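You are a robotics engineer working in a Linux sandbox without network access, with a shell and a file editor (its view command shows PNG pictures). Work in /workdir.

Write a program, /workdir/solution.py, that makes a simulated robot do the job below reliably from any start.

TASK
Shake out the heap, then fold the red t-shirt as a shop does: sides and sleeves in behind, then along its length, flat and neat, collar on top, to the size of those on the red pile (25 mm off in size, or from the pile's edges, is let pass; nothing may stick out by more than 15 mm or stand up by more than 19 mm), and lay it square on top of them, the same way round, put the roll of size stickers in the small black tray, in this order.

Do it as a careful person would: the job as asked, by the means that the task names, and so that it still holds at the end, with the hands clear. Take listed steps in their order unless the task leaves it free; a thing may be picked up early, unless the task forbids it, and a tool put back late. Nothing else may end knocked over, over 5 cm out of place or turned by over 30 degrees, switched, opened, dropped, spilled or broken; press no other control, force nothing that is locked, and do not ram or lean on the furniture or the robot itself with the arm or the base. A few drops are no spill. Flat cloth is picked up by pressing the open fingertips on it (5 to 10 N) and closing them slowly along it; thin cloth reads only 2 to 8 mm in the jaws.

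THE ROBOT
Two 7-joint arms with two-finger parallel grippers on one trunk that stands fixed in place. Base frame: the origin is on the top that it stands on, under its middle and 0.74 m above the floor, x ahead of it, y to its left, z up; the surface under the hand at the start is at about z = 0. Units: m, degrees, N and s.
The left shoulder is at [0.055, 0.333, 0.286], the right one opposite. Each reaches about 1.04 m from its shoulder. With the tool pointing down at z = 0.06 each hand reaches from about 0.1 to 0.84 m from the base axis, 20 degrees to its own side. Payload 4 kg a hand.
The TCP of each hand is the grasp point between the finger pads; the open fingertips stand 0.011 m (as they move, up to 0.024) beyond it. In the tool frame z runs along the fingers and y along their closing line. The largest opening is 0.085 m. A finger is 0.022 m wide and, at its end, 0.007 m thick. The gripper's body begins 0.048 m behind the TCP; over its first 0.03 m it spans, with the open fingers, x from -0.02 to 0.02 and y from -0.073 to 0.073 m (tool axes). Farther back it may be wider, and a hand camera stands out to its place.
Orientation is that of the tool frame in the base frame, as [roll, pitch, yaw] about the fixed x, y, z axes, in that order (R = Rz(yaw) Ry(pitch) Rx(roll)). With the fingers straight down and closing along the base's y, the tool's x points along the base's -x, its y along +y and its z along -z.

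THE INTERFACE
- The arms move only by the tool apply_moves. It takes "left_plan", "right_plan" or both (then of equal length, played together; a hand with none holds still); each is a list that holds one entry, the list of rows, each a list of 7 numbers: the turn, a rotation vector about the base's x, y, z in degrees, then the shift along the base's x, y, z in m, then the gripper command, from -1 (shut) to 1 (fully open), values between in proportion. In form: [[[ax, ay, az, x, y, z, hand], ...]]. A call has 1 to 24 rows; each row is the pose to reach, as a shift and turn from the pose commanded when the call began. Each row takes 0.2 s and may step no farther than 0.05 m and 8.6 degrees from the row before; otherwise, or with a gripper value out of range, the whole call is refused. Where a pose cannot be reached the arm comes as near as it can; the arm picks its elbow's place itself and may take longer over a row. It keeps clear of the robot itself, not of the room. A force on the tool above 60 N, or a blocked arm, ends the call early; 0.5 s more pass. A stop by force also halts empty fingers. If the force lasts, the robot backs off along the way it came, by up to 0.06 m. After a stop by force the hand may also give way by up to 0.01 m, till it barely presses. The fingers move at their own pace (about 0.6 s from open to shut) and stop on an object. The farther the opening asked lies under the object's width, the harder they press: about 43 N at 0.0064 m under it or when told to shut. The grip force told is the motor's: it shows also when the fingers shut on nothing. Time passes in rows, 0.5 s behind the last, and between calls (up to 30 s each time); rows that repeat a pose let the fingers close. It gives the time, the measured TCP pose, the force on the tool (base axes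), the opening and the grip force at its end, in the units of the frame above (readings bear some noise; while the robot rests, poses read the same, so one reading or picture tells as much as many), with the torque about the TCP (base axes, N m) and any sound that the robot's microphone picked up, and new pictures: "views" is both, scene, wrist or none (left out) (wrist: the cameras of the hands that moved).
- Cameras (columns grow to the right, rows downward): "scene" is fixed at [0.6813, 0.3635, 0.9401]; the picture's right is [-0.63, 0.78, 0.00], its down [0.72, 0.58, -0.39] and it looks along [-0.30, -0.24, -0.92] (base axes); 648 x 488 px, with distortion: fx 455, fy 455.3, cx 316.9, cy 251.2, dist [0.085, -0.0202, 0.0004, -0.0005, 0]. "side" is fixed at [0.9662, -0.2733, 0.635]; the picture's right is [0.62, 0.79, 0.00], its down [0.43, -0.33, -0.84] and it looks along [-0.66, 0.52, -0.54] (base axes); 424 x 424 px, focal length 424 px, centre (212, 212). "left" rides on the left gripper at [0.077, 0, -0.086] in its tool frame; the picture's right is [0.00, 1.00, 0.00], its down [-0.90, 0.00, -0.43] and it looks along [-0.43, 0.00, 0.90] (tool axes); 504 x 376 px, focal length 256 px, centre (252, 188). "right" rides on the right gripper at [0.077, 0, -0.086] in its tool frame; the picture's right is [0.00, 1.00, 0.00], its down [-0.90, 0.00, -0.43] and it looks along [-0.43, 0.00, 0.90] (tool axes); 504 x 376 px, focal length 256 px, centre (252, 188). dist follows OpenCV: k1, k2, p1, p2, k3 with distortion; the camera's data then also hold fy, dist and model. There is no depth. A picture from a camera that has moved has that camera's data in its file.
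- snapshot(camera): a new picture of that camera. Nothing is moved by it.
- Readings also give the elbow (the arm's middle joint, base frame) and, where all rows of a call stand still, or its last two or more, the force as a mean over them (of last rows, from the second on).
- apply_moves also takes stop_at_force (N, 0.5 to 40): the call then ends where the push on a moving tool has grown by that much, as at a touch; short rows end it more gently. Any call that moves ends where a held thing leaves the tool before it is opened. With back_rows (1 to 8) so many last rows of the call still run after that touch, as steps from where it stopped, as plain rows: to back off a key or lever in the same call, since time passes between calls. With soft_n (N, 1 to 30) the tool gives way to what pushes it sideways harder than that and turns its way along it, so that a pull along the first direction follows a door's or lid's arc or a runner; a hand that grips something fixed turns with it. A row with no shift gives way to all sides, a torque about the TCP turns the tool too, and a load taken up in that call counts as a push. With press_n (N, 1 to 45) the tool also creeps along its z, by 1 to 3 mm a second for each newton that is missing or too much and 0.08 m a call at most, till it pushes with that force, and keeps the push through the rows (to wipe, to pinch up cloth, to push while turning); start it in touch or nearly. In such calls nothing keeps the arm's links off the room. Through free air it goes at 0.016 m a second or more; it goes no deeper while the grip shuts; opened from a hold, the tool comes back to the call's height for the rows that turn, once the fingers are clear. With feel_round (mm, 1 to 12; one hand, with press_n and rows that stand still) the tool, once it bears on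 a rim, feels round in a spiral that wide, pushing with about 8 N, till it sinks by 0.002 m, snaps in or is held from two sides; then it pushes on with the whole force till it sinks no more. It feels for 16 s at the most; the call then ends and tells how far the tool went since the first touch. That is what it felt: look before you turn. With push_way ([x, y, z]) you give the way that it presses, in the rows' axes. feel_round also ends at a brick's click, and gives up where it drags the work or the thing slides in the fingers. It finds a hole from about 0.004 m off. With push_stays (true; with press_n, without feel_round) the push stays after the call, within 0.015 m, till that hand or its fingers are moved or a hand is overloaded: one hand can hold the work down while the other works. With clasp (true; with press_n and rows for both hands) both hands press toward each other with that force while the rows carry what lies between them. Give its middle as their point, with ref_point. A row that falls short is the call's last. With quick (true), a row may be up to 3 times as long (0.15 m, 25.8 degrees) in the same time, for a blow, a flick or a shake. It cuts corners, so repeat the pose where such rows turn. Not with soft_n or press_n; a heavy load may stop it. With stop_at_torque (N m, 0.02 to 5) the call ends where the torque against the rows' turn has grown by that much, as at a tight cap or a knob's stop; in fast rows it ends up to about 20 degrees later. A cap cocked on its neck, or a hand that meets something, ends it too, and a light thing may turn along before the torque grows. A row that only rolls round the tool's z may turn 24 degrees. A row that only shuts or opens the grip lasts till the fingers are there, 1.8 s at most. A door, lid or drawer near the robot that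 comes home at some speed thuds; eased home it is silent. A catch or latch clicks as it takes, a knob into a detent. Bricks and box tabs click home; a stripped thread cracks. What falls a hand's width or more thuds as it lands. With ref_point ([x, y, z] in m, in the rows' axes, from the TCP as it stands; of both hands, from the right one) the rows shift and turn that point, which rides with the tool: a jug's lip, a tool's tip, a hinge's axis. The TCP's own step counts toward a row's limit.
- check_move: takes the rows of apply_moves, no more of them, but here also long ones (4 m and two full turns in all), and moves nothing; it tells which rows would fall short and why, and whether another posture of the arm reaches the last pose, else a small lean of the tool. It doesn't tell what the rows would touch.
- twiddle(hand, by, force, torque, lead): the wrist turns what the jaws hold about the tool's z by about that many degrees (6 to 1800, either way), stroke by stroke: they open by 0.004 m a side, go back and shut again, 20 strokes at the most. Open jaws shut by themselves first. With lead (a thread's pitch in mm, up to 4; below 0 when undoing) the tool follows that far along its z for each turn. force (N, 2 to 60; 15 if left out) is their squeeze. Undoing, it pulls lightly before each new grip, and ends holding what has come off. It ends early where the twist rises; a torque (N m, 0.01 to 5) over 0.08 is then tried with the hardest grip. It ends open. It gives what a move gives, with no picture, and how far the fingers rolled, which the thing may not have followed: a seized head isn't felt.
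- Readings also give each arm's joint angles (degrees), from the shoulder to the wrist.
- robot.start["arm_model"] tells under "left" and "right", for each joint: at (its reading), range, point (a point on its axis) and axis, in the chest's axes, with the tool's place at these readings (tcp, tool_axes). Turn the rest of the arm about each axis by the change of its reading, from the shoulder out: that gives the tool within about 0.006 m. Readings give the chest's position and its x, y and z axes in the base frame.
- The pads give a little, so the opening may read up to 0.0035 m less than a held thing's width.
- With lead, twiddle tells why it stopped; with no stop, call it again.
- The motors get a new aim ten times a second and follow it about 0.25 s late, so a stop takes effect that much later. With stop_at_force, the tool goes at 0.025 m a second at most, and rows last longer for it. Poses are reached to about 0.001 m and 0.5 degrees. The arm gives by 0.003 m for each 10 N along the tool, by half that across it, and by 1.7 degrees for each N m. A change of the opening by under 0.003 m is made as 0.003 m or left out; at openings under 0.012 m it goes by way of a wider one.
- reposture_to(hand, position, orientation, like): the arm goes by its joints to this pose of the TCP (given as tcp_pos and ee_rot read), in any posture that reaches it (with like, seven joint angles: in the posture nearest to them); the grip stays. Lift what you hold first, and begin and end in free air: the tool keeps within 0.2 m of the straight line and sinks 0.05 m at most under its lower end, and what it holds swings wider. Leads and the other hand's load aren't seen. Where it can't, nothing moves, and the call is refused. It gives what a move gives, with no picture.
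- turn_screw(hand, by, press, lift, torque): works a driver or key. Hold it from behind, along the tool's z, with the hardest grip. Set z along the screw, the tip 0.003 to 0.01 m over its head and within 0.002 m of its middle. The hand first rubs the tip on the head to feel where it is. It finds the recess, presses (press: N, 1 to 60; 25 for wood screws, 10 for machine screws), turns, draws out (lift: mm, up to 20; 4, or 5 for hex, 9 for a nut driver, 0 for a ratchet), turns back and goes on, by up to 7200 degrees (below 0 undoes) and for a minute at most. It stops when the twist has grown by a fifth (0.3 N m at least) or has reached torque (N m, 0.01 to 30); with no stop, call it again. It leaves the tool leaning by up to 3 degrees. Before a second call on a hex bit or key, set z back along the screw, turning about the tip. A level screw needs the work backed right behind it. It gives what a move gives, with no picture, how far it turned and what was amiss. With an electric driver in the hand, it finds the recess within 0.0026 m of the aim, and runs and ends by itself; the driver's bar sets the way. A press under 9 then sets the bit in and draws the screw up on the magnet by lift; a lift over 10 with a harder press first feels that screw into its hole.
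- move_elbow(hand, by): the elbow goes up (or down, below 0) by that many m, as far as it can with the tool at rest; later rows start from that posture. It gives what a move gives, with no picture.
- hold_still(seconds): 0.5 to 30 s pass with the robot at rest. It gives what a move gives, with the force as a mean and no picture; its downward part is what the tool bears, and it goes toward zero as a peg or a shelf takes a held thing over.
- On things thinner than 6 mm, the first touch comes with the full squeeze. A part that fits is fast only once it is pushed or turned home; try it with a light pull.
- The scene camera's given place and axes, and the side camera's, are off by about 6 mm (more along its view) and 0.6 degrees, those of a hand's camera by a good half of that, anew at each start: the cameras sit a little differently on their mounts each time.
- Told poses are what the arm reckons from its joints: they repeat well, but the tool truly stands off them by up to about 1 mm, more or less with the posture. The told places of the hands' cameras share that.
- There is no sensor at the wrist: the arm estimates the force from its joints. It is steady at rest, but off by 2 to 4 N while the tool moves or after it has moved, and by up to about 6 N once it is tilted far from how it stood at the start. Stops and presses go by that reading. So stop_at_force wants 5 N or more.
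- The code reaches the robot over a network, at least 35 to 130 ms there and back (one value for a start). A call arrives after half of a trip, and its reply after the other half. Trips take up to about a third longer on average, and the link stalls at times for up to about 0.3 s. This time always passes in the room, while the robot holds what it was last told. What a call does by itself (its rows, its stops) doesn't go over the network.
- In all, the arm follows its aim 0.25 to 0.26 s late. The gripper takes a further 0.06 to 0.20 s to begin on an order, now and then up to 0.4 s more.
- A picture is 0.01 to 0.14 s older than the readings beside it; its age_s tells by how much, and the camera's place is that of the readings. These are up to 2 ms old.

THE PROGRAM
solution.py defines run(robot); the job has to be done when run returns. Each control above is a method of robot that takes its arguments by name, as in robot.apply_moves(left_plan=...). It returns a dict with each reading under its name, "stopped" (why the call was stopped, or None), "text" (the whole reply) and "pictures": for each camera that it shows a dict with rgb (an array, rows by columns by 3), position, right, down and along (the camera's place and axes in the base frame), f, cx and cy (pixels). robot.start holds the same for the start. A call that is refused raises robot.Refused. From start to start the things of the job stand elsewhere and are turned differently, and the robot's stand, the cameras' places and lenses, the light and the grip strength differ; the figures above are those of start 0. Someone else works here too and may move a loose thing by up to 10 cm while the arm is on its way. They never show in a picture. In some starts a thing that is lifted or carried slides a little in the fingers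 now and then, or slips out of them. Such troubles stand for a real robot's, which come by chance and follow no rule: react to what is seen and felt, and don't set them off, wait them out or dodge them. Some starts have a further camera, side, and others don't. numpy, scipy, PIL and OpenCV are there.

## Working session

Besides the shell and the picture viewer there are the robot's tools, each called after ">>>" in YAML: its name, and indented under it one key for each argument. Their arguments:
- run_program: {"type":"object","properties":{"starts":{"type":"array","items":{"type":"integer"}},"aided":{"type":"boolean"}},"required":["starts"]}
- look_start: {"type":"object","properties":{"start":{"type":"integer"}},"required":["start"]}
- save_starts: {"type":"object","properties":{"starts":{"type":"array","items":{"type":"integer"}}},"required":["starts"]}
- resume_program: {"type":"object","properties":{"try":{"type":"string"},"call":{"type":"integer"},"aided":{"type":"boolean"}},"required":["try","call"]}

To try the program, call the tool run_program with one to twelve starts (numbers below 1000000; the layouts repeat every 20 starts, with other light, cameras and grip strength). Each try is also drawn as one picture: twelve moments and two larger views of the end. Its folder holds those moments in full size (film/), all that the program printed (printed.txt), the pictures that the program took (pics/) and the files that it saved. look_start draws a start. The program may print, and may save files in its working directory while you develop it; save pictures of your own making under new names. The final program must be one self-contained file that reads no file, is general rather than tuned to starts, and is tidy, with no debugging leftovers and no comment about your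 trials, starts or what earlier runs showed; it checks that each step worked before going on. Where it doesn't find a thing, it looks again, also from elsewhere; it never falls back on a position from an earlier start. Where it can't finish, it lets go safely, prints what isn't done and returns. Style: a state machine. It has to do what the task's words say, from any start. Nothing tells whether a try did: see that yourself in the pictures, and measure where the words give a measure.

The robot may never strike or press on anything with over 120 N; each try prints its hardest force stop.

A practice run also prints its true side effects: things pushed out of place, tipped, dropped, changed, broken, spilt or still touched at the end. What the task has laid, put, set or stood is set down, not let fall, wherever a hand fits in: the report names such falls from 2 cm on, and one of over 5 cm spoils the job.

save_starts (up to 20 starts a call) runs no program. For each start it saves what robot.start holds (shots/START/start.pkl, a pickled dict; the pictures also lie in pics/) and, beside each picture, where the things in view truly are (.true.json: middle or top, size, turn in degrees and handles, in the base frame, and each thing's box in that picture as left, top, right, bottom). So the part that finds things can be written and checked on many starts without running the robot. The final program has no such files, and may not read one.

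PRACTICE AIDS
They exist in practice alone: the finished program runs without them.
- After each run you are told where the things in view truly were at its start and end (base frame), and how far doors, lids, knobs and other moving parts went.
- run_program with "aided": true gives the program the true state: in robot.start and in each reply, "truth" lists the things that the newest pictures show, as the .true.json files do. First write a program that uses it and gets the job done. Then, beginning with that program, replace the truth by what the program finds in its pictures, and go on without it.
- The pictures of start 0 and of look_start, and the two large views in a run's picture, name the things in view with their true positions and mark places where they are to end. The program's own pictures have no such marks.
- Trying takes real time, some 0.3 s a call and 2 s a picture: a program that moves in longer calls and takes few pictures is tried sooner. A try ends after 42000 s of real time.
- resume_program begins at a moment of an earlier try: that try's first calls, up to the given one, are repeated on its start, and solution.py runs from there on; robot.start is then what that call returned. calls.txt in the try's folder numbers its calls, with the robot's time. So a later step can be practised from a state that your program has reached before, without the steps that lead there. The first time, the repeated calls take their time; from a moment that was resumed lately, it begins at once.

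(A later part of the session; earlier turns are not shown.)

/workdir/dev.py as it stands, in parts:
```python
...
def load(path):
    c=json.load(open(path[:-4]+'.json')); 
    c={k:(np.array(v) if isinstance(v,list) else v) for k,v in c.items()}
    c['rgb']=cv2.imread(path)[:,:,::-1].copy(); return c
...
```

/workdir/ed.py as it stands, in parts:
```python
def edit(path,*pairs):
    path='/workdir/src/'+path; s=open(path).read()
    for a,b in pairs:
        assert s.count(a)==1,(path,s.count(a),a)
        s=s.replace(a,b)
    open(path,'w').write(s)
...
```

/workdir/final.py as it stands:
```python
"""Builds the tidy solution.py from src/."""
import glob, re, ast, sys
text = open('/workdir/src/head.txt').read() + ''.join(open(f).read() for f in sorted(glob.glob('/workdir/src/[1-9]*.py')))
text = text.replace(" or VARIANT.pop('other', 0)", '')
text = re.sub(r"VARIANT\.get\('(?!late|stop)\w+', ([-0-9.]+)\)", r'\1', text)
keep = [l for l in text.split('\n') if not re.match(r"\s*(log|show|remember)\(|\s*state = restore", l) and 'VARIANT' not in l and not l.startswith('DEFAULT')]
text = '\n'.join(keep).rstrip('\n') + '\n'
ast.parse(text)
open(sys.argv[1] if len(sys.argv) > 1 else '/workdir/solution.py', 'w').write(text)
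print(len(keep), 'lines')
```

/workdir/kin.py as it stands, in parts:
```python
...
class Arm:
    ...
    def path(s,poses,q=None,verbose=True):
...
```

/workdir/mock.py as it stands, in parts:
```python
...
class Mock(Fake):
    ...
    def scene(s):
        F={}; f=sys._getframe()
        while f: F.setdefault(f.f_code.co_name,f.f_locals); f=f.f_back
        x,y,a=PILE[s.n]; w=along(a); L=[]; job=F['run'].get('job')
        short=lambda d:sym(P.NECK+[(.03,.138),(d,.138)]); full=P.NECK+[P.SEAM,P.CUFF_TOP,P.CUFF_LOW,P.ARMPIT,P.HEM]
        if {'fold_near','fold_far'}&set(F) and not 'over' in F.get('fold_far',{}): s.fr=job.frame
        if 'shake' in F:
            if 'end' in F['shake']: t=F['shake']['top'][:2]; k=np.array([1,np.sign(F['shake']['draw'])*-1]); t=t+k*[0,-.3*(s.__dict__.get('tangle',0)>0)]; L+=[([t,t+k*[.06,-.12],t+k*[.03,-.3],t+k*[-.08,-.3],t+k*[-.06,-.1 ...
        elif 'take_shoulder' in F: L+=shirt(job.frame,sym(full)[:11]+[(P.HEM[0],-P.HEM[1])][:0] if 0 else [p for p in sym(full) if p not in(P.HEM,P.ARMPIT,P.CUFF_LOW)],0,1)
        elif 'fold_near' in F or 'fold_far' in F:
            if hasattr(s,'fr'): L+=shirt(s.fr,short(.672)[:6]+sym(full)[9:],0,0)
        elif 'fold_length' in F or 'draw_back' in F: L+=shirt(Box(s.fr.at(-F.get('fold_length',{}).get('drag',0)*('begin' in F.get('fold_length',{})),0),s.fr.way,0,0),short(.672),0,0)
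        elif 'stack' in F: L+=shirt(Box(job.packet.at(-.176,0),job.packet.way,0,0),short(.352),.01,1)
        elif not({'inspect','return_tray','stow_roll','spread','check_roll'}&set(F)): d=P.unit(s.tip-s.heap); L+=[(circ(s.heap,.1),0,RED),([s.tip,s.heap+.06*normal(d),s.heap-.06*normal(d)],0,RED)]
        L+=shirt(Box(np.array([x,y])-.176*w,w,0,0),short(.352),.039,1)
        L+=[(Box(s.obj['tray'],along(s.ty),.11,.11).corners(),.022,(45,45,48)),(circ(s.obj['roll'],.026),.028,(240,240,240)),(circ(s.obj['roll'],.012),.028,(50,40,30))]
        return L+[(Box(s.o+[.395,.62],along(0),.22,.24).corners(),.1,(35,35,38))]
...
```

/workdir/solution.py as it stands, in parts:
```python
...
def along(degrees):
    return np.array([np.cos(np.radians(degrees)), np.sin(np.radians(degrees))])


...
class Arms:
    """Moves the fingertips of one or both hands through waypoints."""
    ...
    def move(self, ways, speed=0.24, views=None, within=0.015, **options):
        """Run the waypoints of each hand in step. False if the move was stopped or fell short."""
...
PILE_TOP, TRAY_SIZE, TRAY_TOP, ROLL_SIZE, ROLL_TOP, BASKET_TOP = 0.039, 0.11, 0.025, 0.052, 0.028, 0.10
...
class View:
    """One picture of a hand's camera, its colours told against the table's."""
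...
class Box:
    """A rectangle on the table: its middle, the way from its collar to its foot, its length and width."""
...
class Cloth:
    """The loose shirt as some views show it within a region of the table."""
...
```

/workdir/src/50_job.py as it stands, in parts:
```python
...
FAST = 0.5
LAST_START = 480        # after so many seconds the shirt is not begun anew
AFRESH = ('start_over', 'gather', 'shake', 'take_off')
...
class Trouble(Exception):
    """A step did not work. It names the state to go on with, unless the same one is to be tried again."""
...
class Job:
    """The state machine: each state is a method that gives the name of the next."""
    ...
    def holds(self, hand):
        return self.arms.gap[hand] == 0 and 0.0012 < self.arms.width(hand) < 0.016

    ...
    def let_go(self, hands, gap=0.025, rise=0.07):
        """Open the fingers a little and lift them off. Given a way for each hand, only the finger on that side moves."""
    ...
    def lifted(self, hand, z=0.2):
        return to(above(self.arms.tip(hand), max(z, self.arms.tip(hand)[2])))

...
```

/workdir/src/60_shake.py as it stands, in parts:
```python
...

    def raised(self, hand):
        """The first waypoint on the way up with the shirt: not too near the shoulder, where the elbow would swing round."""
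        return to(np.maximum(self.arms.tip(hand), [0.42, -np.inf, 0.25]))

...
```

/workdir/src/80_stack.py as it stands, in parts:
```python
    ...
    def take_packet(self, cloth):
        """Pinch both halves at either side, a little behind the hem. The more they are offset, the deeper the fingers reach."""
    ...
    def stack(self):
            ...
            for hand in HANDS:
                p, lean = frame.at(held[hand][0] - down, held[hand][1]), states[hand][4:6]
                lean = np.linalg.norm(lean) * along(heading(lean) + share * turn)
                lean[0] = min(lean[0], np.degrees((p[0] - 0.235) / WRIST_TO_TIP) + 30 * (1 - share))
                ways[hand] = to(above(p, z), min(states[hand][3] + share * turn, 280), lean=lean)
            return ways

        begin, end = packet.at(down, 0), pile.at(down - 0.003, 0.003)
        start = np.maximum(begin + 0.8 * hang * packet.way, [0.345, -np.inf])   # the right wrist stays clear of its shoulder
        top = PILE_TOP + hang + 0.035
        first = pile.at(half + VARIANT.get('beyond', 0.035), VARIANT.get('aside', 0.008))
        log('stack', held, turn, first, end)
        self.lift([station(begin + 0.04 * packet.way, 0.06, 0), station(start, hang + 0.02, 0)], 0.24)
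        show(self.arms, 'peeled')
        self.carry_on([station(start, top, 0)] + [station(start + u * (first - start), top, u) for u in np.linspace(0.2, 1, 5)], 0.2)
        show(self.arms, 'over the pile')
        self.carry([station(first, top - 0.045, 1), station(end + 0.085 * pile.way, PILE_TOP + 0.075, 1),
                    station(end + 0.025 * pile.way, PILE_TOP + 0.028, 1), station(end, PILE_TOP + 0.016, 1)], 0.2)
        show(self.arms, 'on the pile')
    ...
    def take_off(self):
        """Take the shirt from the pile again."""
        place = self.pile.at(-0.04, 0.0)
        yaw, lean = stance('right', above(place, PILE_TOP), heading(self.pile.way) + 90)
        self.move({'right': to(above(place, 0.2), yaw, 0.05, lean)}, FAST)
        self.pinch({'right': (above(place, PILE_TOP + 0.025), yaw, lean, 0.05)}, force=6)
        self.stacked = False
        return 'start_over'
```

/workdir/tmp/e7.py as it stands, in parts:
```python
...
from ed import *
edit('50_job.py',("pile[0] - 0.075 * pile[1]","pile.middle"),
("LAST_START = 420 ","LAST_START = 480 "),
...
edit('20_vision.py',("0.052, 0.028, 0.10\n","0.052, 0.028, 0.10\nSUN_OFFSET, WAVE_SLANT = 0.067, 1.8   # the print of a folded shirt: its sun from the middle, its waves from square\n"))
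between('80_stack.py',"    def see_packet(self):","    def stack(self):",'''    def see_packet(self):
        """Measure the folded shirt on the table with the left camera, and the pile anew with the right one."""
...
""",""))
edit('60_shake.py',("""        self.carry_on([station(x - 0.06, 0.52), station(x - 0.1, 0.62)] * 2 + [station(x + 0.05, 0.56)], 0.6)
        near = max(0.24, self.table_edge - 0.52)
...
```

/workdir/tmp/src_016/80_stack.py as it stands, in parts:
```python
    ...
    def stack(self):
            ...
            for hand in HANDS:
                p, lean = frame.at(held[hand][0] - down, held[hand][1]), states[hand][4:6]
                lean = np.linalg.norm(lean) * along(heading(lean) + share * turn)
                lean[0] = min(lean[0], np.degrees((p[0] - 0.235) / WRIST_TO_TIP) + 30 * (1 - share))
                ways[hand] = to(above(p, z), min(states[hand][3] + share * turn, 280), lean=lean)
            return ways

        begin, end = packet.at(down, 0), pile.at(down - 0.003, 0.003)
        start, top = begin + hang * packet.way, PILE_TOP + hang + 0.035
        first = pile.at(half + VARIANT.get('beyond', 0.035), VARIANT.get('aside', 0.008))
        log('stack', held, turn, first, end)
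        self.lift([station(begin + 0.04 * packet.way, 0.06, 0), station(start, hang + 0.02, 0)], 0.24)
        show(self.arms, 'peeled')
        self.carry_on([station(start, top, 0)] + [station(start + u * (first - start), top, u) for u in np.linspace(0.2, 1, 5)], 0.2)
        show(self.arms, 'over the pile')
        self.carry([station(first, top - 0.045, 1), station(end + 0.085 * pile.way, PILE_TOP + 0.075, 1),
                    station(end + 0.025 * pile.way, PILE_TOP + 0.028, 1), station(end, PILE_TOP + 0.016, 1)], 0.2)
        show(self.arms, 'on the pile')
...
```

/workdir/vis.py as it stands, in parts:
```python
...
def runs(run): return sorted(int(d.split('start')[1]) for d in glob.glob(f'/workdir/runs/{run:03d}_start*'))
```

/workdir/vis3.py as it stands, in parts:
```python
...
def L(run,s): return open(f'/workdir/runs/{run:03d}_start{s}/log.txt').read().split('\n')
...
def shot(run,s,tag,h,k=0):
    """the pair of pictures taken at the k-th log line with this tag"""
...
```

```bash
cd /workdir; python3 - <<'E'
from ed import *
edit('80_stack.py', ("        start = np.maximum(begin + 0.8 * hang * packet.way, [0.345, -np.inf])   # the right wrist stays clear of its shoulder\n        top = PILE_TOP + hang + 0.035\n",
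"        start, top = begin + hang * packet.way, PILE_TOP + hang + 0.035\n"))
E
./build.sh; cat > tmp/t2.py <<'E'
import sys; sys.path.insert(0,'/workdir')
from vis3 import *
import solution as P
num=lambda l:[float(v) for v in re.findall(r'-?\d+\.\d+',l)]
class J(P.Job):
    def __init__(s): pass
    def take_edges(s,**b): s.b=b
for run in (15,16):
  for s in runs(run):
    ls=L(run,s); f=shot(run,s,'folded','left',0)
    if not f: continue
    g=lambda t:num([l for l in ls if l.startswith(t)][-1])
    j=J(); v=g('packet'); j.packet=P.Box(v[:2],P.along(v[2]),v[3],v[4]); j.strip_width=g('strip')[4]; j.hem_corner=np.array(g('hem corner')[2:4])
    j.take_packet(P.Cloth([P.View(load(f),0.085)],(P.GRID_X>0.125)&(P.GRID_Y>-0.15),0.01))
    print(run,s,[(round(b.depth,3),round(b.tilt,1)) for b in j.b.values()])
E
python tmp/t2.py | sed 's/np.float64//g'
```

```text
15 40 [((0.041), (12.5)), ((0.039), (13.0))]
15 41 [((0.043), (12.2)), ((0.042), (12.3))]
15 45 [((0.042), (12.3)), ((0.042), (12.3))]
15 47 [((0.04), (12.7)), ((0.04), (12.7))]
15 49 [((0.041), (12.6)), ((0.04), (12.8))]
15 50 [((0.043), (12.0)), ((0.039), (13.0))]
15 54 [((0.058), (9.6)), ((0.044), (11.9))]
15 56 [((0.051), (10.6)), ((0.051), (10.6))]
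15 57 [((0.04), (12.8)), ((0.039), (13.0))]
15 59 [((0.042), (12.3)), ((0.039), (13.0))]
16 43 [((0.052), (10.6)), ((0.052), (10.6))]
16 44 [((0.063), (9.1)), ((0.051), (10.7))]
16 46 [((0.042), (12.3)), ((0.041), (12.5))]
16 51 [((0.041), (12.4)), ((0.039), (13.0))]
16 52 [((0.063), (9.1)), ((0.041), (12.5))]
16 53 [((0.051), (10.6)), ((0.042), (12.4))]
16 55 [((0.049), (10.9)), ((0.049), (10.9))]
16 58 [((0.048), (11.1)), ((0.048), (11.1))]
16 62 [((0.046), (11.5)), ((0.046), (11.5))]
16 68 [((0.046), (11.5)), ((0.039), (13.0))]
16 76 [((0.04), (12.8)), ((0.039), (13.0))]
16 79 [((0.046), (11.5)), ((0.041), (12.6))]
```

```bash
cd /workdir; python3 - <<'E'
from ed import *
edit('60_shake.py', ("def raised(self, hand):", "def raised(self, hand, z=0.25):"), ("[0.42, -np.inf, 0.25]", "[0.42, -np.inf, z]"))
edit('80_stack.py', ("""force=6)
        self.stacked = False
""", """force=6)
        if not self.holds('right'):
            self.let_go(['right'])
            raise Trouble('the shirt cannot be pinched')
        self.stacked = False
        self.move({'right': [self.lifted('right'), self.raised('right', 0.55)]})
"""))
edit('50_job.py', ("LAST_START = 480 ", "LAST_START = 560 "))
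E
python final.py; python lint.py solution.py; cat > mock2.py <<'E'
import sys; sys.path.insert(0,'/workdir')
from mock import *
for a in sys.argv[1:]:
    n,what=a.split(':'); m=Mock(int(n)); once={what}; seq=[]
    keep=(P.Cloth.spill,P.Arms.width,P.Job.__getattribute__)
    def spill(s,b):
        if 'spill' in once: once.clear(); return 1
        return keep[0](s,b)
    def width(s,h):
        if 'twist' in once and sys._getframe(1).f_code.co_name=='fold_near': once.clear(); return 0.003
        if 'thin' in once and sys._getframe(1).f_code.co_name=='take_edges': return 0.003 if len(seq)<16 else keep[1](s,h)
        return keep[1](s,h)
    def get(s,k):
        if sys._getframe(1).f_code.co_name=='run' and k not in('after','undone'): seq.append(k[:6])
        return object.__getattribute__(s,k)
    P.Cloth.spill,P.Arms.width,P.Job.__getattribute__=spill,width,get
    P.run(m); print(a,round(m.t),' '.join(seq[4:]),getattr(m,'worst',''))
    P.Cloth.spill,P.Arms.width,P.Job.__getattribute__=keep
E
cd tmp; python ../mock2.py 9:spill 14:twist 3:thin > m1.txt 2>&1 & cd /workdir/tmp/b; python ../../mock2.py 2:twist 12:spill 19:none 5:none > ../m2.txt 2>&1; wait; cut -c1-330 ../m1.txt ../m2.txt
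```

```text
1468 lines
unused def run
Setback in inspect: the shirt does not lie square on the pile.
Done.
9:spill 465 gather shake spread take_s turn_o fold_n fold_f fold_l stack inspec take_o start_ shake spread take_s turn_o fold_n fold_f fold_l stack inspec return stow_r check_ leave (np.float64(0.043), 48, 51)
Setback in fold_near: a layer of the hem has slipped from the fingers.
Setback in gather: no corner of the shirt is in reach.
call 140 right short [0.    1.896] [ 107.  -21.   32.  120.   23.   68. -173.] [ 0.23 -0.12  0.32]
Done.
14:twist 388 gather shake spread take_s turn_o fold_n gather gather shake spread take_s turn_o fold_n fold_f fold_l stack inspec return stow_r check_ leave (np.float64(0.04), 47, 49)
Setback in fold_near: the edge of the cloth cannot be pinched.
Setback in fold_near: the edge of the cloth cannot be pinched.
Setback in fold_near: the edge of the cloth cannot be pinched.
Done.
3:thin 451 gather shake spread take_s turn_o fold_n fold_n fold_n start_ shake spread take_s turn_o fold_n fold_f fold_l stack inspec return stow_r check_ leave (np.float64(0.05), 18, 35)
Setback in fold_near: a layer of the hem has slipped from the fingers.
Setback in gather: no corner of the shirt is in reach.
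Done.
2:twist 363 gather shake spread take_s turn_o fold_n gather gather shake spread take_s turn_o fold_n fold_f fold_l stack inspec return stow_r check_ leave (np.float64(0.036), 48, 47)
Setback in inspect: the shirt does not lie square on the pile.
Done.
12:spill 500 gather shake spread take_s turn_o fold_n fold_f fold_l stack inspec take_o start_ shake spread take_s turn_o fold_n fold_f fold_l stack inspec return stow_r check_ leave (np.float64(0.043), 17, 35)
Done.
19:none 265 gather shake spread take_s turn_o fold_n fold_f fold_l stack inspec return stow_r check_ leave (np.float64(0.036), 48, 47)
Done.
5:none 255 gather shake spread take_s turn_o fold_n fold_f fold_l stack inspec return stow_r check_ leave (np.float64(0.027), 17, 35)
```

```bash
cd /workdir; sed -i "s/elif 'fold_near' in F or 'fold_far' in F:/elif 'fold_near' in F or 'fold_far' in F or ('gather' in F and hasattr(s,'fr')):/" mock.py; cd tmp; python ../mock2.py 14:twist 3:twist > m1.txt 2>&1 & cd /workdir/tmp/b; python ../../mock2.py 2:twist 5:twist > ../m2.txt 2>&1; wait; cut -c1-260 ../m1.txt ../m2.txt; cd /workdir; sed -n '/def fold_near/,/def see_shirt/p;/def fold_length/,/def station/p;/^def run/,$p' solution.py
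```

```text
Setback in fold_near: a layer of the hem has slipped from the fingers.
Setback in gather: no corner of the shirt is in reach.
call 138 right short [0.    1.783] [ 107.  -21.   32.  120.   23.   68. -173.] [ 0.23 -0.12  0.32]
Done.
14:twist 385 gather shake spread take_s turn_o fold_n gather gather shake spread take_s turn_o fold_n fold_f fold_l stack inspec return stow_r check_ leave (np.float64(0.041), 47, 49)
Setback in fold_near: a layer of the hem has slipped from the fingers.
Done.
3:twist 372 gather shake spread take_s turn_o fold_n gather shake spread take_s turn_o fold_n fold_f fold_l stack inspec return stow_r check_ leave (np.float64(0.064), 48, 51)
Setback in fold_near: a layer of the hem has slipped from the fingers.
Done.
2:twist 362 gather shake spread take_s turn_o fold_n gather shake spread take_s turn_o fold_n fold_f fold_l stack inspec return stow_r check_ leave (np.float64(0.036), 48, 47)
Setback in fold_near: a layer of the hem has slipped from the fingers.
Done.
5:twist 359 gather shake spread take_s turn_o fold_n gather shake spread take_s turn_o fold_n fold_f fold_l stack inspec return stow_r check_ leave (np.float64(0.027), 17, 35)
    def fold_near(self):
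        """Take the hem where it is folded, let the near side hang straight, and lay the fold down taut."""
        frame, outward = self.frame, normal(self.frame.way)
        view, = self.look(left=[self.lifted('left'), peer('left', frame.at(0.6, -0.02), 0.52, 180)])
        cloth = Cloth([view], self.bench())
        end = Box(frame.at(HEM[0] - 0.1, 0.0), frame.way, 0.2, 2 * self.half_width())
        side, hem = end.edge(cloth.mask, cloth.seen, 1, 1, 0.08), end.edge(cloth.mask, cloth.seen, 0, 1, 0.06)
        if len(side) < 8 or cloth.shows_print():
            raise Trouble('the shirt does not lie on its front', 'start_over')
        down = np.median(hem[-8:, 1]) if len(hem) >= 8 else end.length / 2   # the basket may hide the hem
        corner = end.at(down - 0.028, np.median(side[-6:, 1]))
        self.take_edges(left=Bite(corner, -outward, 0.04, 9, (0.0041, 0.0037), 90))
        near, (left, right) = self.near_line(), (self.arms.tip(h) for h in HANDS)
        span, hang = np.linalg.norm(left - right) + 0.022, right[0] + 0.29

        def station(x, z):
            return {'left': to([x, right[1] + span, z], 90), 'right': to([x, right[1], z])}

        self.lift([station(right[0] + 0.08, 0.09), station(hang, 0.3)], 0.3, 'right')
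        self.swing([station(hang - 0.01, 0.27), station(hang, 0.31)] * 2, 0.4)
        twisted = self.arms.width('left') < 0.0036   # front and back have shifted if a layer has dropped
        self.carry_on([station(near + 0.075, 0.05), station(near + 0.025, 0.014), station(near, 0.008)], 0.2)
        self.let_go({h: outward for h in HANDS})
        self.frame = Box([near + self.half_width() - 0.01, frame.middle[1]], frame.way, 0, 0)
        if twisted:
            self.corner = cuff_of(self.frame)
            raise Trouble('a layer of the hem has slipped from the fingers', 'gather')
        return 'fold_far'

    def see_shirt(self, across=-0.08):
    def fold_length(self):
        """Lift the collar end by the shoulders and turn it over onto the hem."""
        cloth = self.see_shirt(0.0)
        strip = Box(self.frame.at(HEM[0] / 2, 0), self.frame.way, HEM[0], 2 * self.half_width()).fitted(cloth.mask, cloth.seen)
        if strip is None:
            raise Trouble('the folded sides are not seen')
        top = strip.edge(cloth.mask, cloth.seen, 0, -1, 0.06)
        near, far = (strip.edge(cloth.mask, cloth.seen, 1, sign, span=0.9) for sign in (1, -1))
        if abs(strip.width - self.pile.width) > 0.04 or abs(strip.length - HEM[0]) > 0.05:
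            raise Trouble('the sides are not folded in to the width of the pile', 'start_over')
        self.strip_width = strip.width
        neck = strip.at(-strip.length / 2, (near[1:5, 1].mean() - far[1:5, 1].mean()) / 2)
        hem = self.hem = strip.at(strip.length / 2, (near[-4:, 1].max() - far[-4:, 1].max()) / 2)
        frame, slant = Box(neck, unit(hem - neck), 0, 0), strip.way - normal(strip.way)
        corner = cloth.tip(slant)
        half = (near[1:5, 1].mean() + far[1:5, 1].mean()) / 2
        bites = {}
        for hand, least in (('left', 0.0032), ('right', 0.0026)):
            side = strip.local(neck)[1] - SIDE[hand] * (half - 0.024)
            shoulder = strip.at(-np.interp(side, top[:, 0], top[:, 1]), side)
            room = self.pile.distance([shoulder]) - KNUCKLE
            # A tilt takes room, and far to the right the wrists would meet.
            tilt = np.clip(min(100 * (neck[1] + 0.26), 1000 * (room - 0.014)), 0, 5)
            bites[hand] = Bite(shoulder, frame.way, 0.038, tilt, (least, 0.002), None, APART[hand], np.clip(room, 0.0, 0.016))
        self.take_edges(**bites)
        slack = {'left': [0.0, -0.001], 'right': [0.004, -0.007]}
        held_at = {h: frame.local(self.arms.tip(h)[:2]) - slack[h] for h in HANDS}
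        fold = self.pile.length + 0.028
        drag = min(frame.at(2 * fold, 0)[1] - 0.26, frame.at(fold, 0)[1] - self.pile_side() - 0.03)

        def station(crease, share, z):
def run(robot):
    job, state = Job(robot), 'survey'
    while state != 'done':
        try:
            state = getattr(job, state)()
        except (Trouble, robot.Refused) as trouble:
            state = job.after(state, trouble)
    print('Not done: ' + '; '.join(job.undone.values()) + '.' if job.undone else 'Done.')
```

```bash
cd /workdir; python final.py; rm -rf tmp/src_017; cp -r src tmp/src_017; cp solution.py tmp/solution_017.py; grep -nE "VARIANT|show\(|open\(|truth" solution.py; python -c "import solution"
```

```text
1468 lines
```

>>> run_program:
  starts: [80,81,82,84,85,87,88,92,93,95,97,99]

```text
start 80: the program ran to its end; ended at 330 s after 118 calls; force stops 0; side effects: none; picture: runs/017_start80/film.png
truly, at the start (base frame, m): red t-shirt middle [0.494, -0.005, 0.041], its own corners (two of the hem, then the upper outer ends) [[0.399, -0.018, 0.009], [0.502, 0.017, 0.001], [0.408, -0.112, 0.008], [0.419, 0.059, 0.001]], the middle of its top edge [0.6, -0.039, 0.004], 12% lying open; roll of size stickers middle [0.647, 0.333, 0.014], turned 79.0 degrees; band tray top [0.481, 0.351, 0.004], turned 115.0 degrees; small black tray middle [0.481, 0.351, 0.013], turned 115.0 degrees; pink face towel middle [0.41, 0.616, 0.033], its own corners [[0.42, 0.584, 0.007], [0.365, 0.708, 0.027], [0.468, 0.6, 0.007], [0.384, 0.518, 0.043]], 18% lying open; towel basket middle [0.395, 0.62, 0.05], turned 90.0 degrees; folded red t-shirt middle [0.481, -0.397, 0.029], turned 92.0 degrees; folded red t-shirt middle [0.476, -0.402, 0.009],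 turned 89.0 degrees
truly, at the end (base frame, m): red t-shirt middle [0.512, -0.395, 0.054], its own corners (two of the hem, then the upper outer ends) [[0.367, -0.46, 0.041], [0.41, -0.402, 0.054], [0.533, -0.362, 0.058], [0.527, -0.376, 0.069]], the middle of its top edge [0.331, -0.387, 0.041], 27% lying open; roll of size stickers middle [0.482, 0.365, 0.018], turned 79.0 degrees; band tray top [0.48, 0.358, 0.004], turned 116.0 degrees; small black tray middle [0.48, 0.358, 0.013], turned 116.0 degrees; pink face towel middle [0.41, 0.616, 0.033], its own corners [[0.42, 0.584, 0.007], [0.365, 0.708, 0.027], [0.468, 0.6, 0.007], [0.384, 0.518, 0.043]], 18% lying open; towel basket middle [0.395, 0.62, 0.05], turned 90.0 degrees; folded red t-shirt middle [0.481, -0.397, 0.029], turned 92.0 degrees; folded red t-shirt middle [0.476, -0.402, 0.009], turned 89.0 degrees
Done.

start 81: the program ran to its end; ended at 323 s after 116 calls; force stops 0; side effects: none; picture: runs/017_start81/film.png
truly, at the start (base frame, m): red t-shirt middle [0.506, 0.065, 0.041], its own corners (two of the hem, then the upper outer ends) [[0.601, 0.078, 0.009], [0.498, 0.043, 0.001], [0.592, 0.172, 0.008], [0.581, 0.001, 0.001]], the middle of its top edge [0.4, 0.099, 0.004], 12% lying open; roll of size stickers middle [0.672, 0.435, 0.014], turned 79.0 degrees; band tray top [0.526, 0.441, 0.004], turned 85.0 degrees; small black tray middle [0.526, 0.441, 0.013], turned 85.0 degrees; pink face towel middle [0.41, 0.716, 0.033], its own corners [[0.42, 0.684, 0.007], [0.365, 0.808, 0.027], [0.468, 0.7, 0.007], [0.384, 0.618, 0.043]], 18% lying open; towel basket middle [0.395, 0.72, 0.05], turned 90.0 degrees
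truly, at the end (base frame, m): red t-shirt middle [0.554, -0.302, 0.053], its own corners (two of the hem, then the upper outer ends) [[0.372, -0.386, 0.046], [0.44, -0.278, 0.056], [0.569, -0.235, 0.052], [0.544, -0.258, 0.058]], the middle of its top edge [0.384, -0.297, 0.041], 27% lying open; roll of size stickers middle [0.534, 0.447, 0.018], turned 74.0 degrees; band tray top [0.512, 0.429, 0.004], turned 81.0 degrees; small black tray middle [0.512, 0.429, 0.013], turned 81.0 degrees; pink face towel middle [0.41, 0.716, 0.033], its own corners [[0.42, 0.684, 0.007], [0.365, 0.808, 0.027], [0.468, 0.7, 0.007], [0.384, 0.618, 0.043]], 18% lying open; towel basket middle [0.395, 0.72, 0.05], turned 90.0 degrees; folded red t-shirt middle [0.533, -0.312, 0.029], turned 88.0 degrees; folded red t-shirt middle [0.528, -0.312, 0.009], turned 86.0 degrees
Done.

start 82: the program ran to its end; ended at 320 s after 116 calls; force stops 0; side effects: none; picture: runs/017_start82/film.png
truly, at the start (base frame, m): red t-shirt middle [0.506, 0.065, 0.041], its own corners (two of the hem, then the upper outer ends) [[0.601, 0.078, 0.009], [0.498, 0.043, 0.001], [0.592, 0.172, 0.008], [0.581, 0.001, 0.001]], the middle of its top edge [0.4, 0.099, 0.004], 12% lying open; roll of size stickers middle [0.67, 0.409, 0.014], turned 83.0 degrees; band tray top [0.535, 0.445, 0.004], turned -150.0 degrees; small black tray middle [0.535, 0.445, 0.013], turned -150.0 degrees; pink face towel middle [0.41, 0.716, 0.033], its own corners [[0.42, 0.684, 0.007], [0.365, 0.808, 0.027], [0.468, 0.7, 0.007], [0.384, 0.618, 0.043]], 18% lying open; towel basket middle [0.395, 0.72, 0.05], turned 90.0 degrees
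truly, at the end (base frame, m): red t-shirt middle [0.535, -0.292, 0.054], its own corners (two of the hem, then the upper outer ends) [[0.378, -0.297, 0.044], [0.418, -0.216, 0.05], [0.513, -0.315, 0.044], [0.537, -0.249, 0.063]], the middle of its top edge [0.381, -0.23, 0.041], 27% lying open; roll of size stickers middle [0.539, 0.447, 0.018], turned 83.0 degrees; band tray top [0.536, 0.446, 0.004], turned -152.0 degrees; small black tray middle [0.536, 0.446, 0.013], turned -152.0 degrees; pink face towel middle [0.41, 0.716, 0.033], its own corners [[0.42, 0.684, 0.007], [0.365, 0.808, 0.027], [0.468, 0.7, 0.007], [0.384, 0.618, 0.043]], 18% lying open; towel basket middle [0.395, 0.72, 0.05], turned 90.0 degrees; folded red t-shirt middle [0.518, -0.276, 0.029], turned 72.0 degrees; folded red t-shirt middle [0.515, -0.288, 0.009], turned 69.0 degrees
Done.

start 84: the program ran to its end; ended at 343 s after 120 calls; force stops 0; side effects: none; picture: runs/017_start84/film.png
truly, at the start (base frame, m): red t-shirt middle [0.406, -0.135, 0.041], its own corners (two of the hem, then the upper outer ends) [[0.501, -0.122, 0.009], [0.398, -0.157, 0.001], [0.492, -0.028, 0.008], [0.481, -0.199, 0.001]], the middle of its top edge [0.3, -0.101, 0.004], 12% lying open; roll of size stickers middle [0.598, 0.216, 0.014], turned 114.0 degrees; band tray top [0.379, 0.248, 0.004], turned 71.0 degrees; small black tray middle [0.379, 0.248, 0.013], turned 71.0 degrees; pink face towel middle [0.31, 0.516, 0.033], its own corners [[0.32, 0.484, 0.007], [0.265, 0.608, 0.027], [0.368, 0.5, 0.007], [0.284, 0.418, 0.043]], 18% lying open; towel basket middle [0.295, 0.52, 0.05], turned 90.0 degrees
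truly, at the end (base frame, m): red t-shirt middle [0.359, -0.46, 0.051], its own corners (two of the hem, then the upper outer ends) [[0.209, -0.528, 0.041], [0.236, -0.451, 0.048], [0.324, -0.535, 0.048], [0.343, -0.413, 0.063]], the middle of its top edge [0.181, -0.473, 0.041], 28% lying open; roll of size stickers middle [0.383, 0.251, 0.018], turned 115.0 degrees; band tray top [0.382, 0.25, 0.004], turned 70.0 degrees; small black tray middle [0.382, 0.25, 0.013], turned 70.0 degrees; pink face towel middle [0.31, 0.516, 0.033], its own corners [[0.32, 0.484, 0.007], [0.265, 0.608, 0.027], [0.368, 0.5, 0.007], [0.284, 0.418, 0.043]], 17% lying open; towel basket middle [0.295, 0.52, 0.05], turned 90.0 degrees; folded red t-shirt middle [0.335, -0.459, 0.029], turned 95.0 degrees; folded red t-shirt middle [0.332, -0.468, 0.009], turned 93.0 degrees
Done.

start 85: the program ran to its end; ended at 311 s after 113 calls; force stops 0; side effects: none; picture: runs/017_start85/film.png
truly, at the start (base frame, m): red t-shirt middle [0.494, 0.195, 0.041], its own corners (two of the hem, then the upper outer ends) [[0.399, 0.182, 0.009], [0.502, 0.217, 0.001], [0.408, 0.088, 0.008], [0.419, 0.259, 0.001]], the middle of its top edge [0.6, 0.161, 0.004], 12% lying open; roll of size stickers middle [0.69, 0.504, 0.014], turned 123.0 degrees; band tray top [0.528, 0.548, 0.004], turned 90.0 degrees; small black tray middle [0.528, 0.548, 0.013], turned 90.0 degrees; pink face towel middle [0.41, 0.816, 0.033], its own corners [[0.42, 0.784, 0.007], [0.365, 0.908, 0.027], [0.468, 0.8, 0.007], [0.384, 0.718, 0.043]], 18% lying open; towel basket middle [0.395, 0.82, 0.05], turned 90.0 degrees; folded red t-shirt middle [0.515, -0.214, 0.029], turned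 92.0 degrees; folded red t-shirt middle [0.51, -0.219, 0.009], turned 89.0 degrees
truly, at the end (base frame, m): red t-shirt middle [0.534, -0.207, 0.053], its own corners (two of the hem, then the upper outer ends) [[0.38, -0.275, 0.047], [0.42, -0.218, 0.056], [0.498, -0.238, 0.044], [0.503, -0.157, 0.053]], the middle of its top edge [0.363, -0.217, 0.041], 26% lying open; roll of size stickers middle [0.532, 0.556, 0.018], turned 124.0 degrees; band tray top [0.528, 0.552, 0.004], turned 90.0 degrees; small black tray middle [0.528, 0.552, 0.013], turned 90.0 degrees; pink face towel middle [0.41, 0.816, 0.033], its own corners [[0.42, 0.784, 0.007], [0.365, 0.908, 0.027], [0.468, 0.8, 0.007], [0.384, 0.718, 0.043]], 18% lying open; towel basket middle [0.395, 0.82, 0.05], turned 90.0 degrees; folded red t-shirt middle [0.515, -0.214, 0.029], turned 92.0 degrees; folded red t-shirt middle [0.51, -0.219, 0.009], turned 89.0 degrees
Done.

start 87: the program ran to its end; ended at 305 s after 110 calls; force stops 0; side effects: none; picture: runs/017_start87/film.png
truly, at the start (base frame, m): red t-shirt middle [0.494, 0.095, 0.041], its own corners (two of the hem, then the upper outer ends) [[0.399, 0.082, 0.009], [0.502, 0.117, 0.001], [0.408, -0.012, 0.008], [0.419, 0.159, 0.001]], the middle of its top edge [0.6, 0.061, 0.004], 12% lying open; roll of size stickers middle [0.665, 0.439, 0.014], turned 81.0 degrees; band tray top [0.548, 0.428, 0.004], turned -12.0 degrees; small black tray middle [0.548, 0.428, 0.013], turned -12.0 degrees; pink face towel middle [0.41, 0.716, 0.033], its own corners [[0.42, 0.684, 0.007], [0.365, 0.808, 0.027], [0.468, 0.7, 0.007], [0.384, 0.618, 0.043]], 18% lying open; towel basket middle [0.395, 0.72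, 0.05], turned 90.0 degrees; folded red t-shirt middle [0.508, -0.28, 0.029], turned 82.0 degrees
truly, at the end (base frame, m): red t-shirt middle [0.53, -0.281, 0.053], its own corners (two of the hem, then the upper outer ends) [[0.364, -0.319, 0.043], [0.422, -0.24, 0.051], [0.532, -0.317, 0.044], [0.54, -0.246, 0.069]], the middle of its top edge [0.349, -0.254, 0.041], 27% lying open; roll of size stickers middle [0.55, 0.43, 0.018], turned 81.0 degrees; band tray top [0.551, 0.428, 0.004], turned -12.0 degrees; small black tray middle [0.551, 0.428, 0.013], turned -12.0 degrees; pink face towel middle [0.41, 0.716, 0.033], its own corners [[0.42, 0.684, 0.007], [0.365, 0.808, 0.027], [0.468, 0.7, 0.007], [0.384, 0.618, 0.043]], 18% lying open; towel basket middle [0.395, 0.72, 0.05], turned 90.0 degrees; folded red t-shirt middle [0.508, -0.28, 0.029], turned 82.0 degrees; folded red t-shirt middle [0.504, -0.28, 0.009], turned 80.0 degrees
Done.

start 88: the program ran to its end; ended at 322 s after 115 calls; force stops 0; side effects: none; picture: runs/017_start88/film.png
truly, at the start (base frame, m): red t-shirt middle [0.494, -0.005, 0.041], its own corners (two of the hem, then the upper outer ends) [[0.399, -0.018, 0.009], [0.502, 0.017, 0.001], [0.408, -0.112, 0.008], [0.419, 0.059, 0.001]], the middle of its top edge [0.6, -0.039, 0.004], 12% lying open; roll of size stickers middle [0.695, 0.315, 0.014], turned 81.0 degrees; band tray top [0.489, 0.347, 0.004], turned 81.0 degrees; small black tray middle [0.489, 0.347, 0.013], turned 81.0 degrees; folded red t-shirt middle [0.463, -0.398, 0.029], turned 80.0 degrees; folded red t-shirt middle [0.459, -0.401, 0.009], turned 77.0 degrees
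truly, at the end (base frame, m): red t-shirt middle [0.48, -0.394, 0.051], its own corners (two of the hem, then the upper outer ends) [[0.335, -0.417, 0.041], [0.36, -0.324, 0.047], [0.443, -0.465, 0.049], [0.453, -0.322, 0.054]], the middle of its top edge [0.304, -0.35, 0.041], 28% lying open; roll of size stickers middle [0.495, 0.347, 0.018], turned 82.0 degrees; band tray top [0.495, 0.347, 0.004], turned 82.0 degrees; small black tray middle [0.495, 0.347, 0.013], turned 82.0 degrees; pink face towel middle [0.41, 0.616, 0.033], its own corners [[0.42, 0.584, 0.007], [0.365, 0.708, 0.027], [0.468, 0.6, 0.007], [0.384, 0.518, 0.043]], 18% lying open; towel basket middle [0.395, 0.62, 0.05], turned 90.0 degrees; folded red t-shirt middle [0.463, -0.398, 0.029], turned 80.0 degrees; folded red t-shirt middle [0.459, -0.401, 0.009], turned 77.0 degrees
Done.

start 92: the program ran to its end; ended at 353 s after 120 calls; force stops 0; side effects: none; picture: runs/017_start92/film.png
truly, at the start (base frame, m): red t-shirt middle [0.406, -0.035, 0.041], its own corners (two of the hem, then the upper outer ends) [[0.501, -0.022, 0.009], [0.398, -0.057, 0.001], [0.492, 0.072, 0.008], [0.481, -0.099, 0.001]], the middle of its top edge [0.3, -0.001, 0.004], 12% lying open; roll of size stickers middle [0.581, 0.313, 0.014], turned 112.0 degrees; band tray top [0.416, 0.341, 0.004], turned 92.0 degrees; small black tray middle [0.416, 0.341, 0.013], turned 92.0 degrees
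truly, at the end (base frame, m): red t-shirt middle [0.428, -0.434, 0.054], its own corners (two of the hem, then the upper outer ends) [[0.306, -0.495, 0.043], [0.314, -0.417, 0.059], [0.456, -0.398, 0.065], [0.418, -0.39, 0.06]], the middle of its top edge [0.263, -0.441, 0.041], 26% lying open; roll of size stickers middle [0.423, 0.337, 0.018], turned 112.0 degrees; band tray top [0.42, 0.339, 0.004], turned 91.0 degrees; small black tray middle [0.42, 0.339, 0.013], turned 91.0 degrees; pink face towel middle [0.31, 0.616, 0.033], its own corners [[0.32, 0.584, 0.007], [0.265, 0.708, 0.027], [0.368, 0.6, 0.007], [0.284, 0.518, 0.043]], 18% lying open; towel basket middle [0.295, 0.62, 0.05], turned 90.0 degrees; folded red t-shirt middle [0.404, -0.444, 0.029], turned 93.0 degrees; folded red t-shirt middle [0.401, -0.451, 0.009], turned 91.0 degrees
Done.

start 93: the program ran to its end; ended at 329 s after 114 calls; force stops 0; side effects: none; picture: runs/017_start93/film.png
truly, at the start (base frame, m): red t-shirt middle [0.506, -0.035, 0.041], its own corners (two of the hem, then the upper outer ends) [[0.601, -0.022, 0.009], [0.498, -0.057, 0.001], [0.592, 0.072, 0.008], [0.581, -0.099, 0.001]], the middle of its top edge [0.4, -0.001, 0.004], 12% lying open; roll of size stickers middle [0.693, 0.326, 0.014], turned 105.0 degrees; band tray top [0.516, 0.354, 0.004], turned 93.0 degrees; small black tray middle [0.516, 0.354, 0.013], turned 93.0 degrees; pink face towel middle [0.41, 0.616, 0.033], its own corners [[0.42, 0.584, 0.007], [0.365, 0.708, 0.027], [0.468, 0.6, 0.007], [0.384, 0.518, 0.043]], 18% lying open; towel basket middle [0.395, 0.62, 0.05], turned 90.0 degrees; folded red t-shirt middle [0.436, -0.39, 0.029], turned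 107.0 degrees
truly, at the end (base frame, m): red t-shirt middle [0.453, -0.374, 0.053], its own corners (two of the hem, then the upper outer ends) [[0.315, -0.47, 0.045], [0.318, -0.385, 0.052], [0.46, -0.323, 0.047], [0.453, -0.348, 0.07]], the middle of its top edge [0.284, -0.421, 0.041], 28% lying open; roll of size stickers middle [0.515, 0.357, 0.018], turned 105.0 degrees; band tray top [0.517, 0.354, 0.004], turned 94.0 degrees; small black tray middle [0.517, 0.354, 0.013], turned 94.0 degrees; pink face towel middle [0.41, 0.616, 0.033], its own corners [[0.42, 0.584, 0.007], [0.365, 0.708, 0.027], [0.468, 0.6, 0.007], [0.384, 0.518, 0.043]], 18% lying open; towel basket middle [0.395, 0.62, 0.05], turned 90.0 degrees; folded red t-shirt middle [0.436, -0.39, 0.029], turned 107.0 degrees; folded red t-shirt middle [0.436, -0.394, 0.009], turned 105.0 degrees
Done.

start 95: the program ran to its end; ended at 337 s after 117 calls; force stops 0; side effects: none; picture: runs/017_start95/film.png
truly, at the start (base frame, m): red t-shirt middle [0.444, -0.055, 0.041], its own corners (two of the hem, then the upper outer ends) [[0.349, -0.068, 0.009], [0.452, -0.033, 0.001], [0.358, -0.162, 0.008], [0.369, 0.009, 0.001]], the middle of its top edge [0.55, -0.089, 0.004], 12% lying open; roll of size stickers middle [0.606, 0.279, 0.014], turned 51.0 degrees; band tray top [0.454, 0.291, 0.004], turned 119.0 degrees; small black tray middle [0.454, 0.291, 0.013], turned 119.0 degrees; pink face towel middle [0.36, 0.566, 0.033], its own corners [[0.37, 0.534, 0.007], [0.315, 0.658, 0.027], [0.418, 0.55, 0.007], [0.334, 0.468, 0.043]], 18% lying open; towel basket middle [0.345, 0.57, 0.05], turned 90.0 degrees
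truly, at the end (base frame, m): red t-shirt middle [0.394, -0.421, 0.051], its own corners (two of the hem, then the upper outer ends) [[0.253, -0.509, 0.041], [0.267, -0.411, 0.049], [0.357, -0.496, 0.048], [0.386, -0.373, 0.055]], the middle of its top edge [0.234, -0.442, 0.041], 27% lying open; roll of size stickers middle [0.455, 0.293, 0.018], turned 52.0 degrees; band tray top [0.453, 0.292, 0.004], turned 119.0 degrees; small black tray middle [0.453, 0.292, 0.013], turned 119.0 degrees; pink face towel middle [0.36, 0.566, 0.033], its own corners [[0.37, 0.534, 0.007], [0.315, 0.658, 0.027], [0.418, 0.55, 0.007], [0.334, 0.468, 0.043]], 18% lying open; towel basket middle [0.345, 0.57, 0.05], turned 90.0 degrees; folded red t-shirt middle [0.377, -0.43, 0.029], turned 95.0 degrees; folded red t-shirt middle [0.373, -0.438, 0.009], turned 92.0 degrees
Done.

start 97: the program ran to its end; ended at 316 s after 110 calls; force stops 0; side effects: none; picture: runs/017_start97/film.png
truly, at the start (base frame, m): red t-shirt middle [0.494, 0.095, 0.041], its own corners (two of the hem, then the upper outer ends) [[0.399, 0.082, 0.009], [0.502, 0.117, 0.001], [0.408, -0.012, 0.008], [0.419, 0.159, 0.001]], the middle of its top edge [0.6, 0.061, 0.004], 12% lying open; roll of size stickers middle [0.687, 0.43, 0.014], turned 80.0 degrees; band tray top [0.509, 0.447, 0.004], turned 112.0 degrees; small black tray middle [0.509, 0.447, 0.013], turned 112.0 degrees; pink face towel middle [0.41, 0.716, 0.033], its own corners [[0.42, 0.684, 0.007], [0.365, 0.808, 0.027], [0.468, 0.7, 0.007], [0.384, 0.618, 0.043]], 18% lying open; towel basket middle [0.395, 0.72, 0.05], turned 90.0 degrees
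truly, at the end (base frame, m): red t-shirt middle [0.553, -0.272, 0.053], its own corners (two of the hem, then the upper outer ends) [[0.396, -0.319, 0.052], [0.425, -0.223, 0.056], [0.584, -0.234, 0.058], [0.532, -0.218, 0.062]], the middle of its top edge [0.379, -0.253, 0.041], 27% lying open; roll of size stickers middle [0.514, 0.45, 0.018], turned 75.0 degrees; band tray top [0.512, 0.449, 0.004], turned 111.0 degrees; small black tray middle [0.512, 0.449, 0.013], turned 111.0 degrees; pink face towel middle [0.41, 0.716, 0.033], its own corners [[0.42, 0.684, 0.007], [0.365, 0.808, 0.027], [0.468, 0.7, 0.007], [0.384, 0.618, 0.043]], 18% lying open; towel basket middle [0.395, 0.72, 0.05], turned 90.0 degrees; folded red t-shirt middle [0.545, -0.275, 0.029], turned 86.0 degrees; folded red t-shirt middle [0.54, -0.274, 0.009], turned 84.0 degrees
Done.

start 99: the program ran to its end; ended at 312 s after 110 calls; force stops 0; side effects: none; picture: runs/017_start99/film.png
truly, at the start (base frame, m): red t-shirt middle [0.494, 0.095, 0.041], its own corners (two of the hem, then the upper outer ends) [[0.399, 0.082, 0.009], [0.502, 0.117, 0.001], [0.408, -0.012, 0.008], [0.419, 0.159, 0.001]], the middle of its top edge [0.6, 0.061, 0.004], 12% lying open; roll of size stickers middle [0.651, 0.421, 0.014], turned 77.0 degrees; band tray top [0.507, 0.457, 0.004], turned 86.0 degrees; small black tray middle [0.507, 0.457, 0.013], turned 86.0 degrees; pink face towel middle [0.41, 0.716, 0.033], its own corners [[0.42, 0.684, 0.007], [0.365, 0.808, 0.027], [0.468, 0.7, 0.007], [0.384, 0.618, 0.043]], 18% lying open; towel basket middle [0.395, 0.72, 0.05], turned 90.0 degrees; folded red t-shirt middle [0.515, -0.285, 0.029], turned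 74.0 degrees; folded red t-shirt middle [0.512, -0.295, 0.009], turned 71.0 degrees
truly, at the end (base frame, m): red t-shirt middle [0.533, -0.296, 0.053], its own corners (two of the hem, then the upper outer ends) [[0.387, -0.295, 0.045], [0.424, -0.211, 0.048], [0.565, -0.288, 0.044], [0.513, -0.229, 0.053]], the middle of its top edge [0.371, -0.241, 0.041], 27% lying open; roll of size stickers middle [0.511, 0.457, 0.018], turned 76.0 degrees; band tray top [0.509, 0.458, 0.004], turned 86.0 degrees; small black tray middle [0.509, 0.458, 0.013], turned 86.0 degrees; pink face towel middle [0.41, 0.716, 0.033], its own corners [[0.42, 0.684, 0.007], [0.365, 0.808, 0.027], [0.468, 0.7, 0.007], [0.384, 0.618, 0.043]], 18% lying open; towel basket middle [0.395, 0.72, 0.05], turned 90.0 degrees; folded red t-shirt middle [0.515, -0.285, 0.029], turned 74.0 degrees; folded red t-shirt middle [0.512, -0.295, 0.009], turned 71.0 degrees
Done.
```

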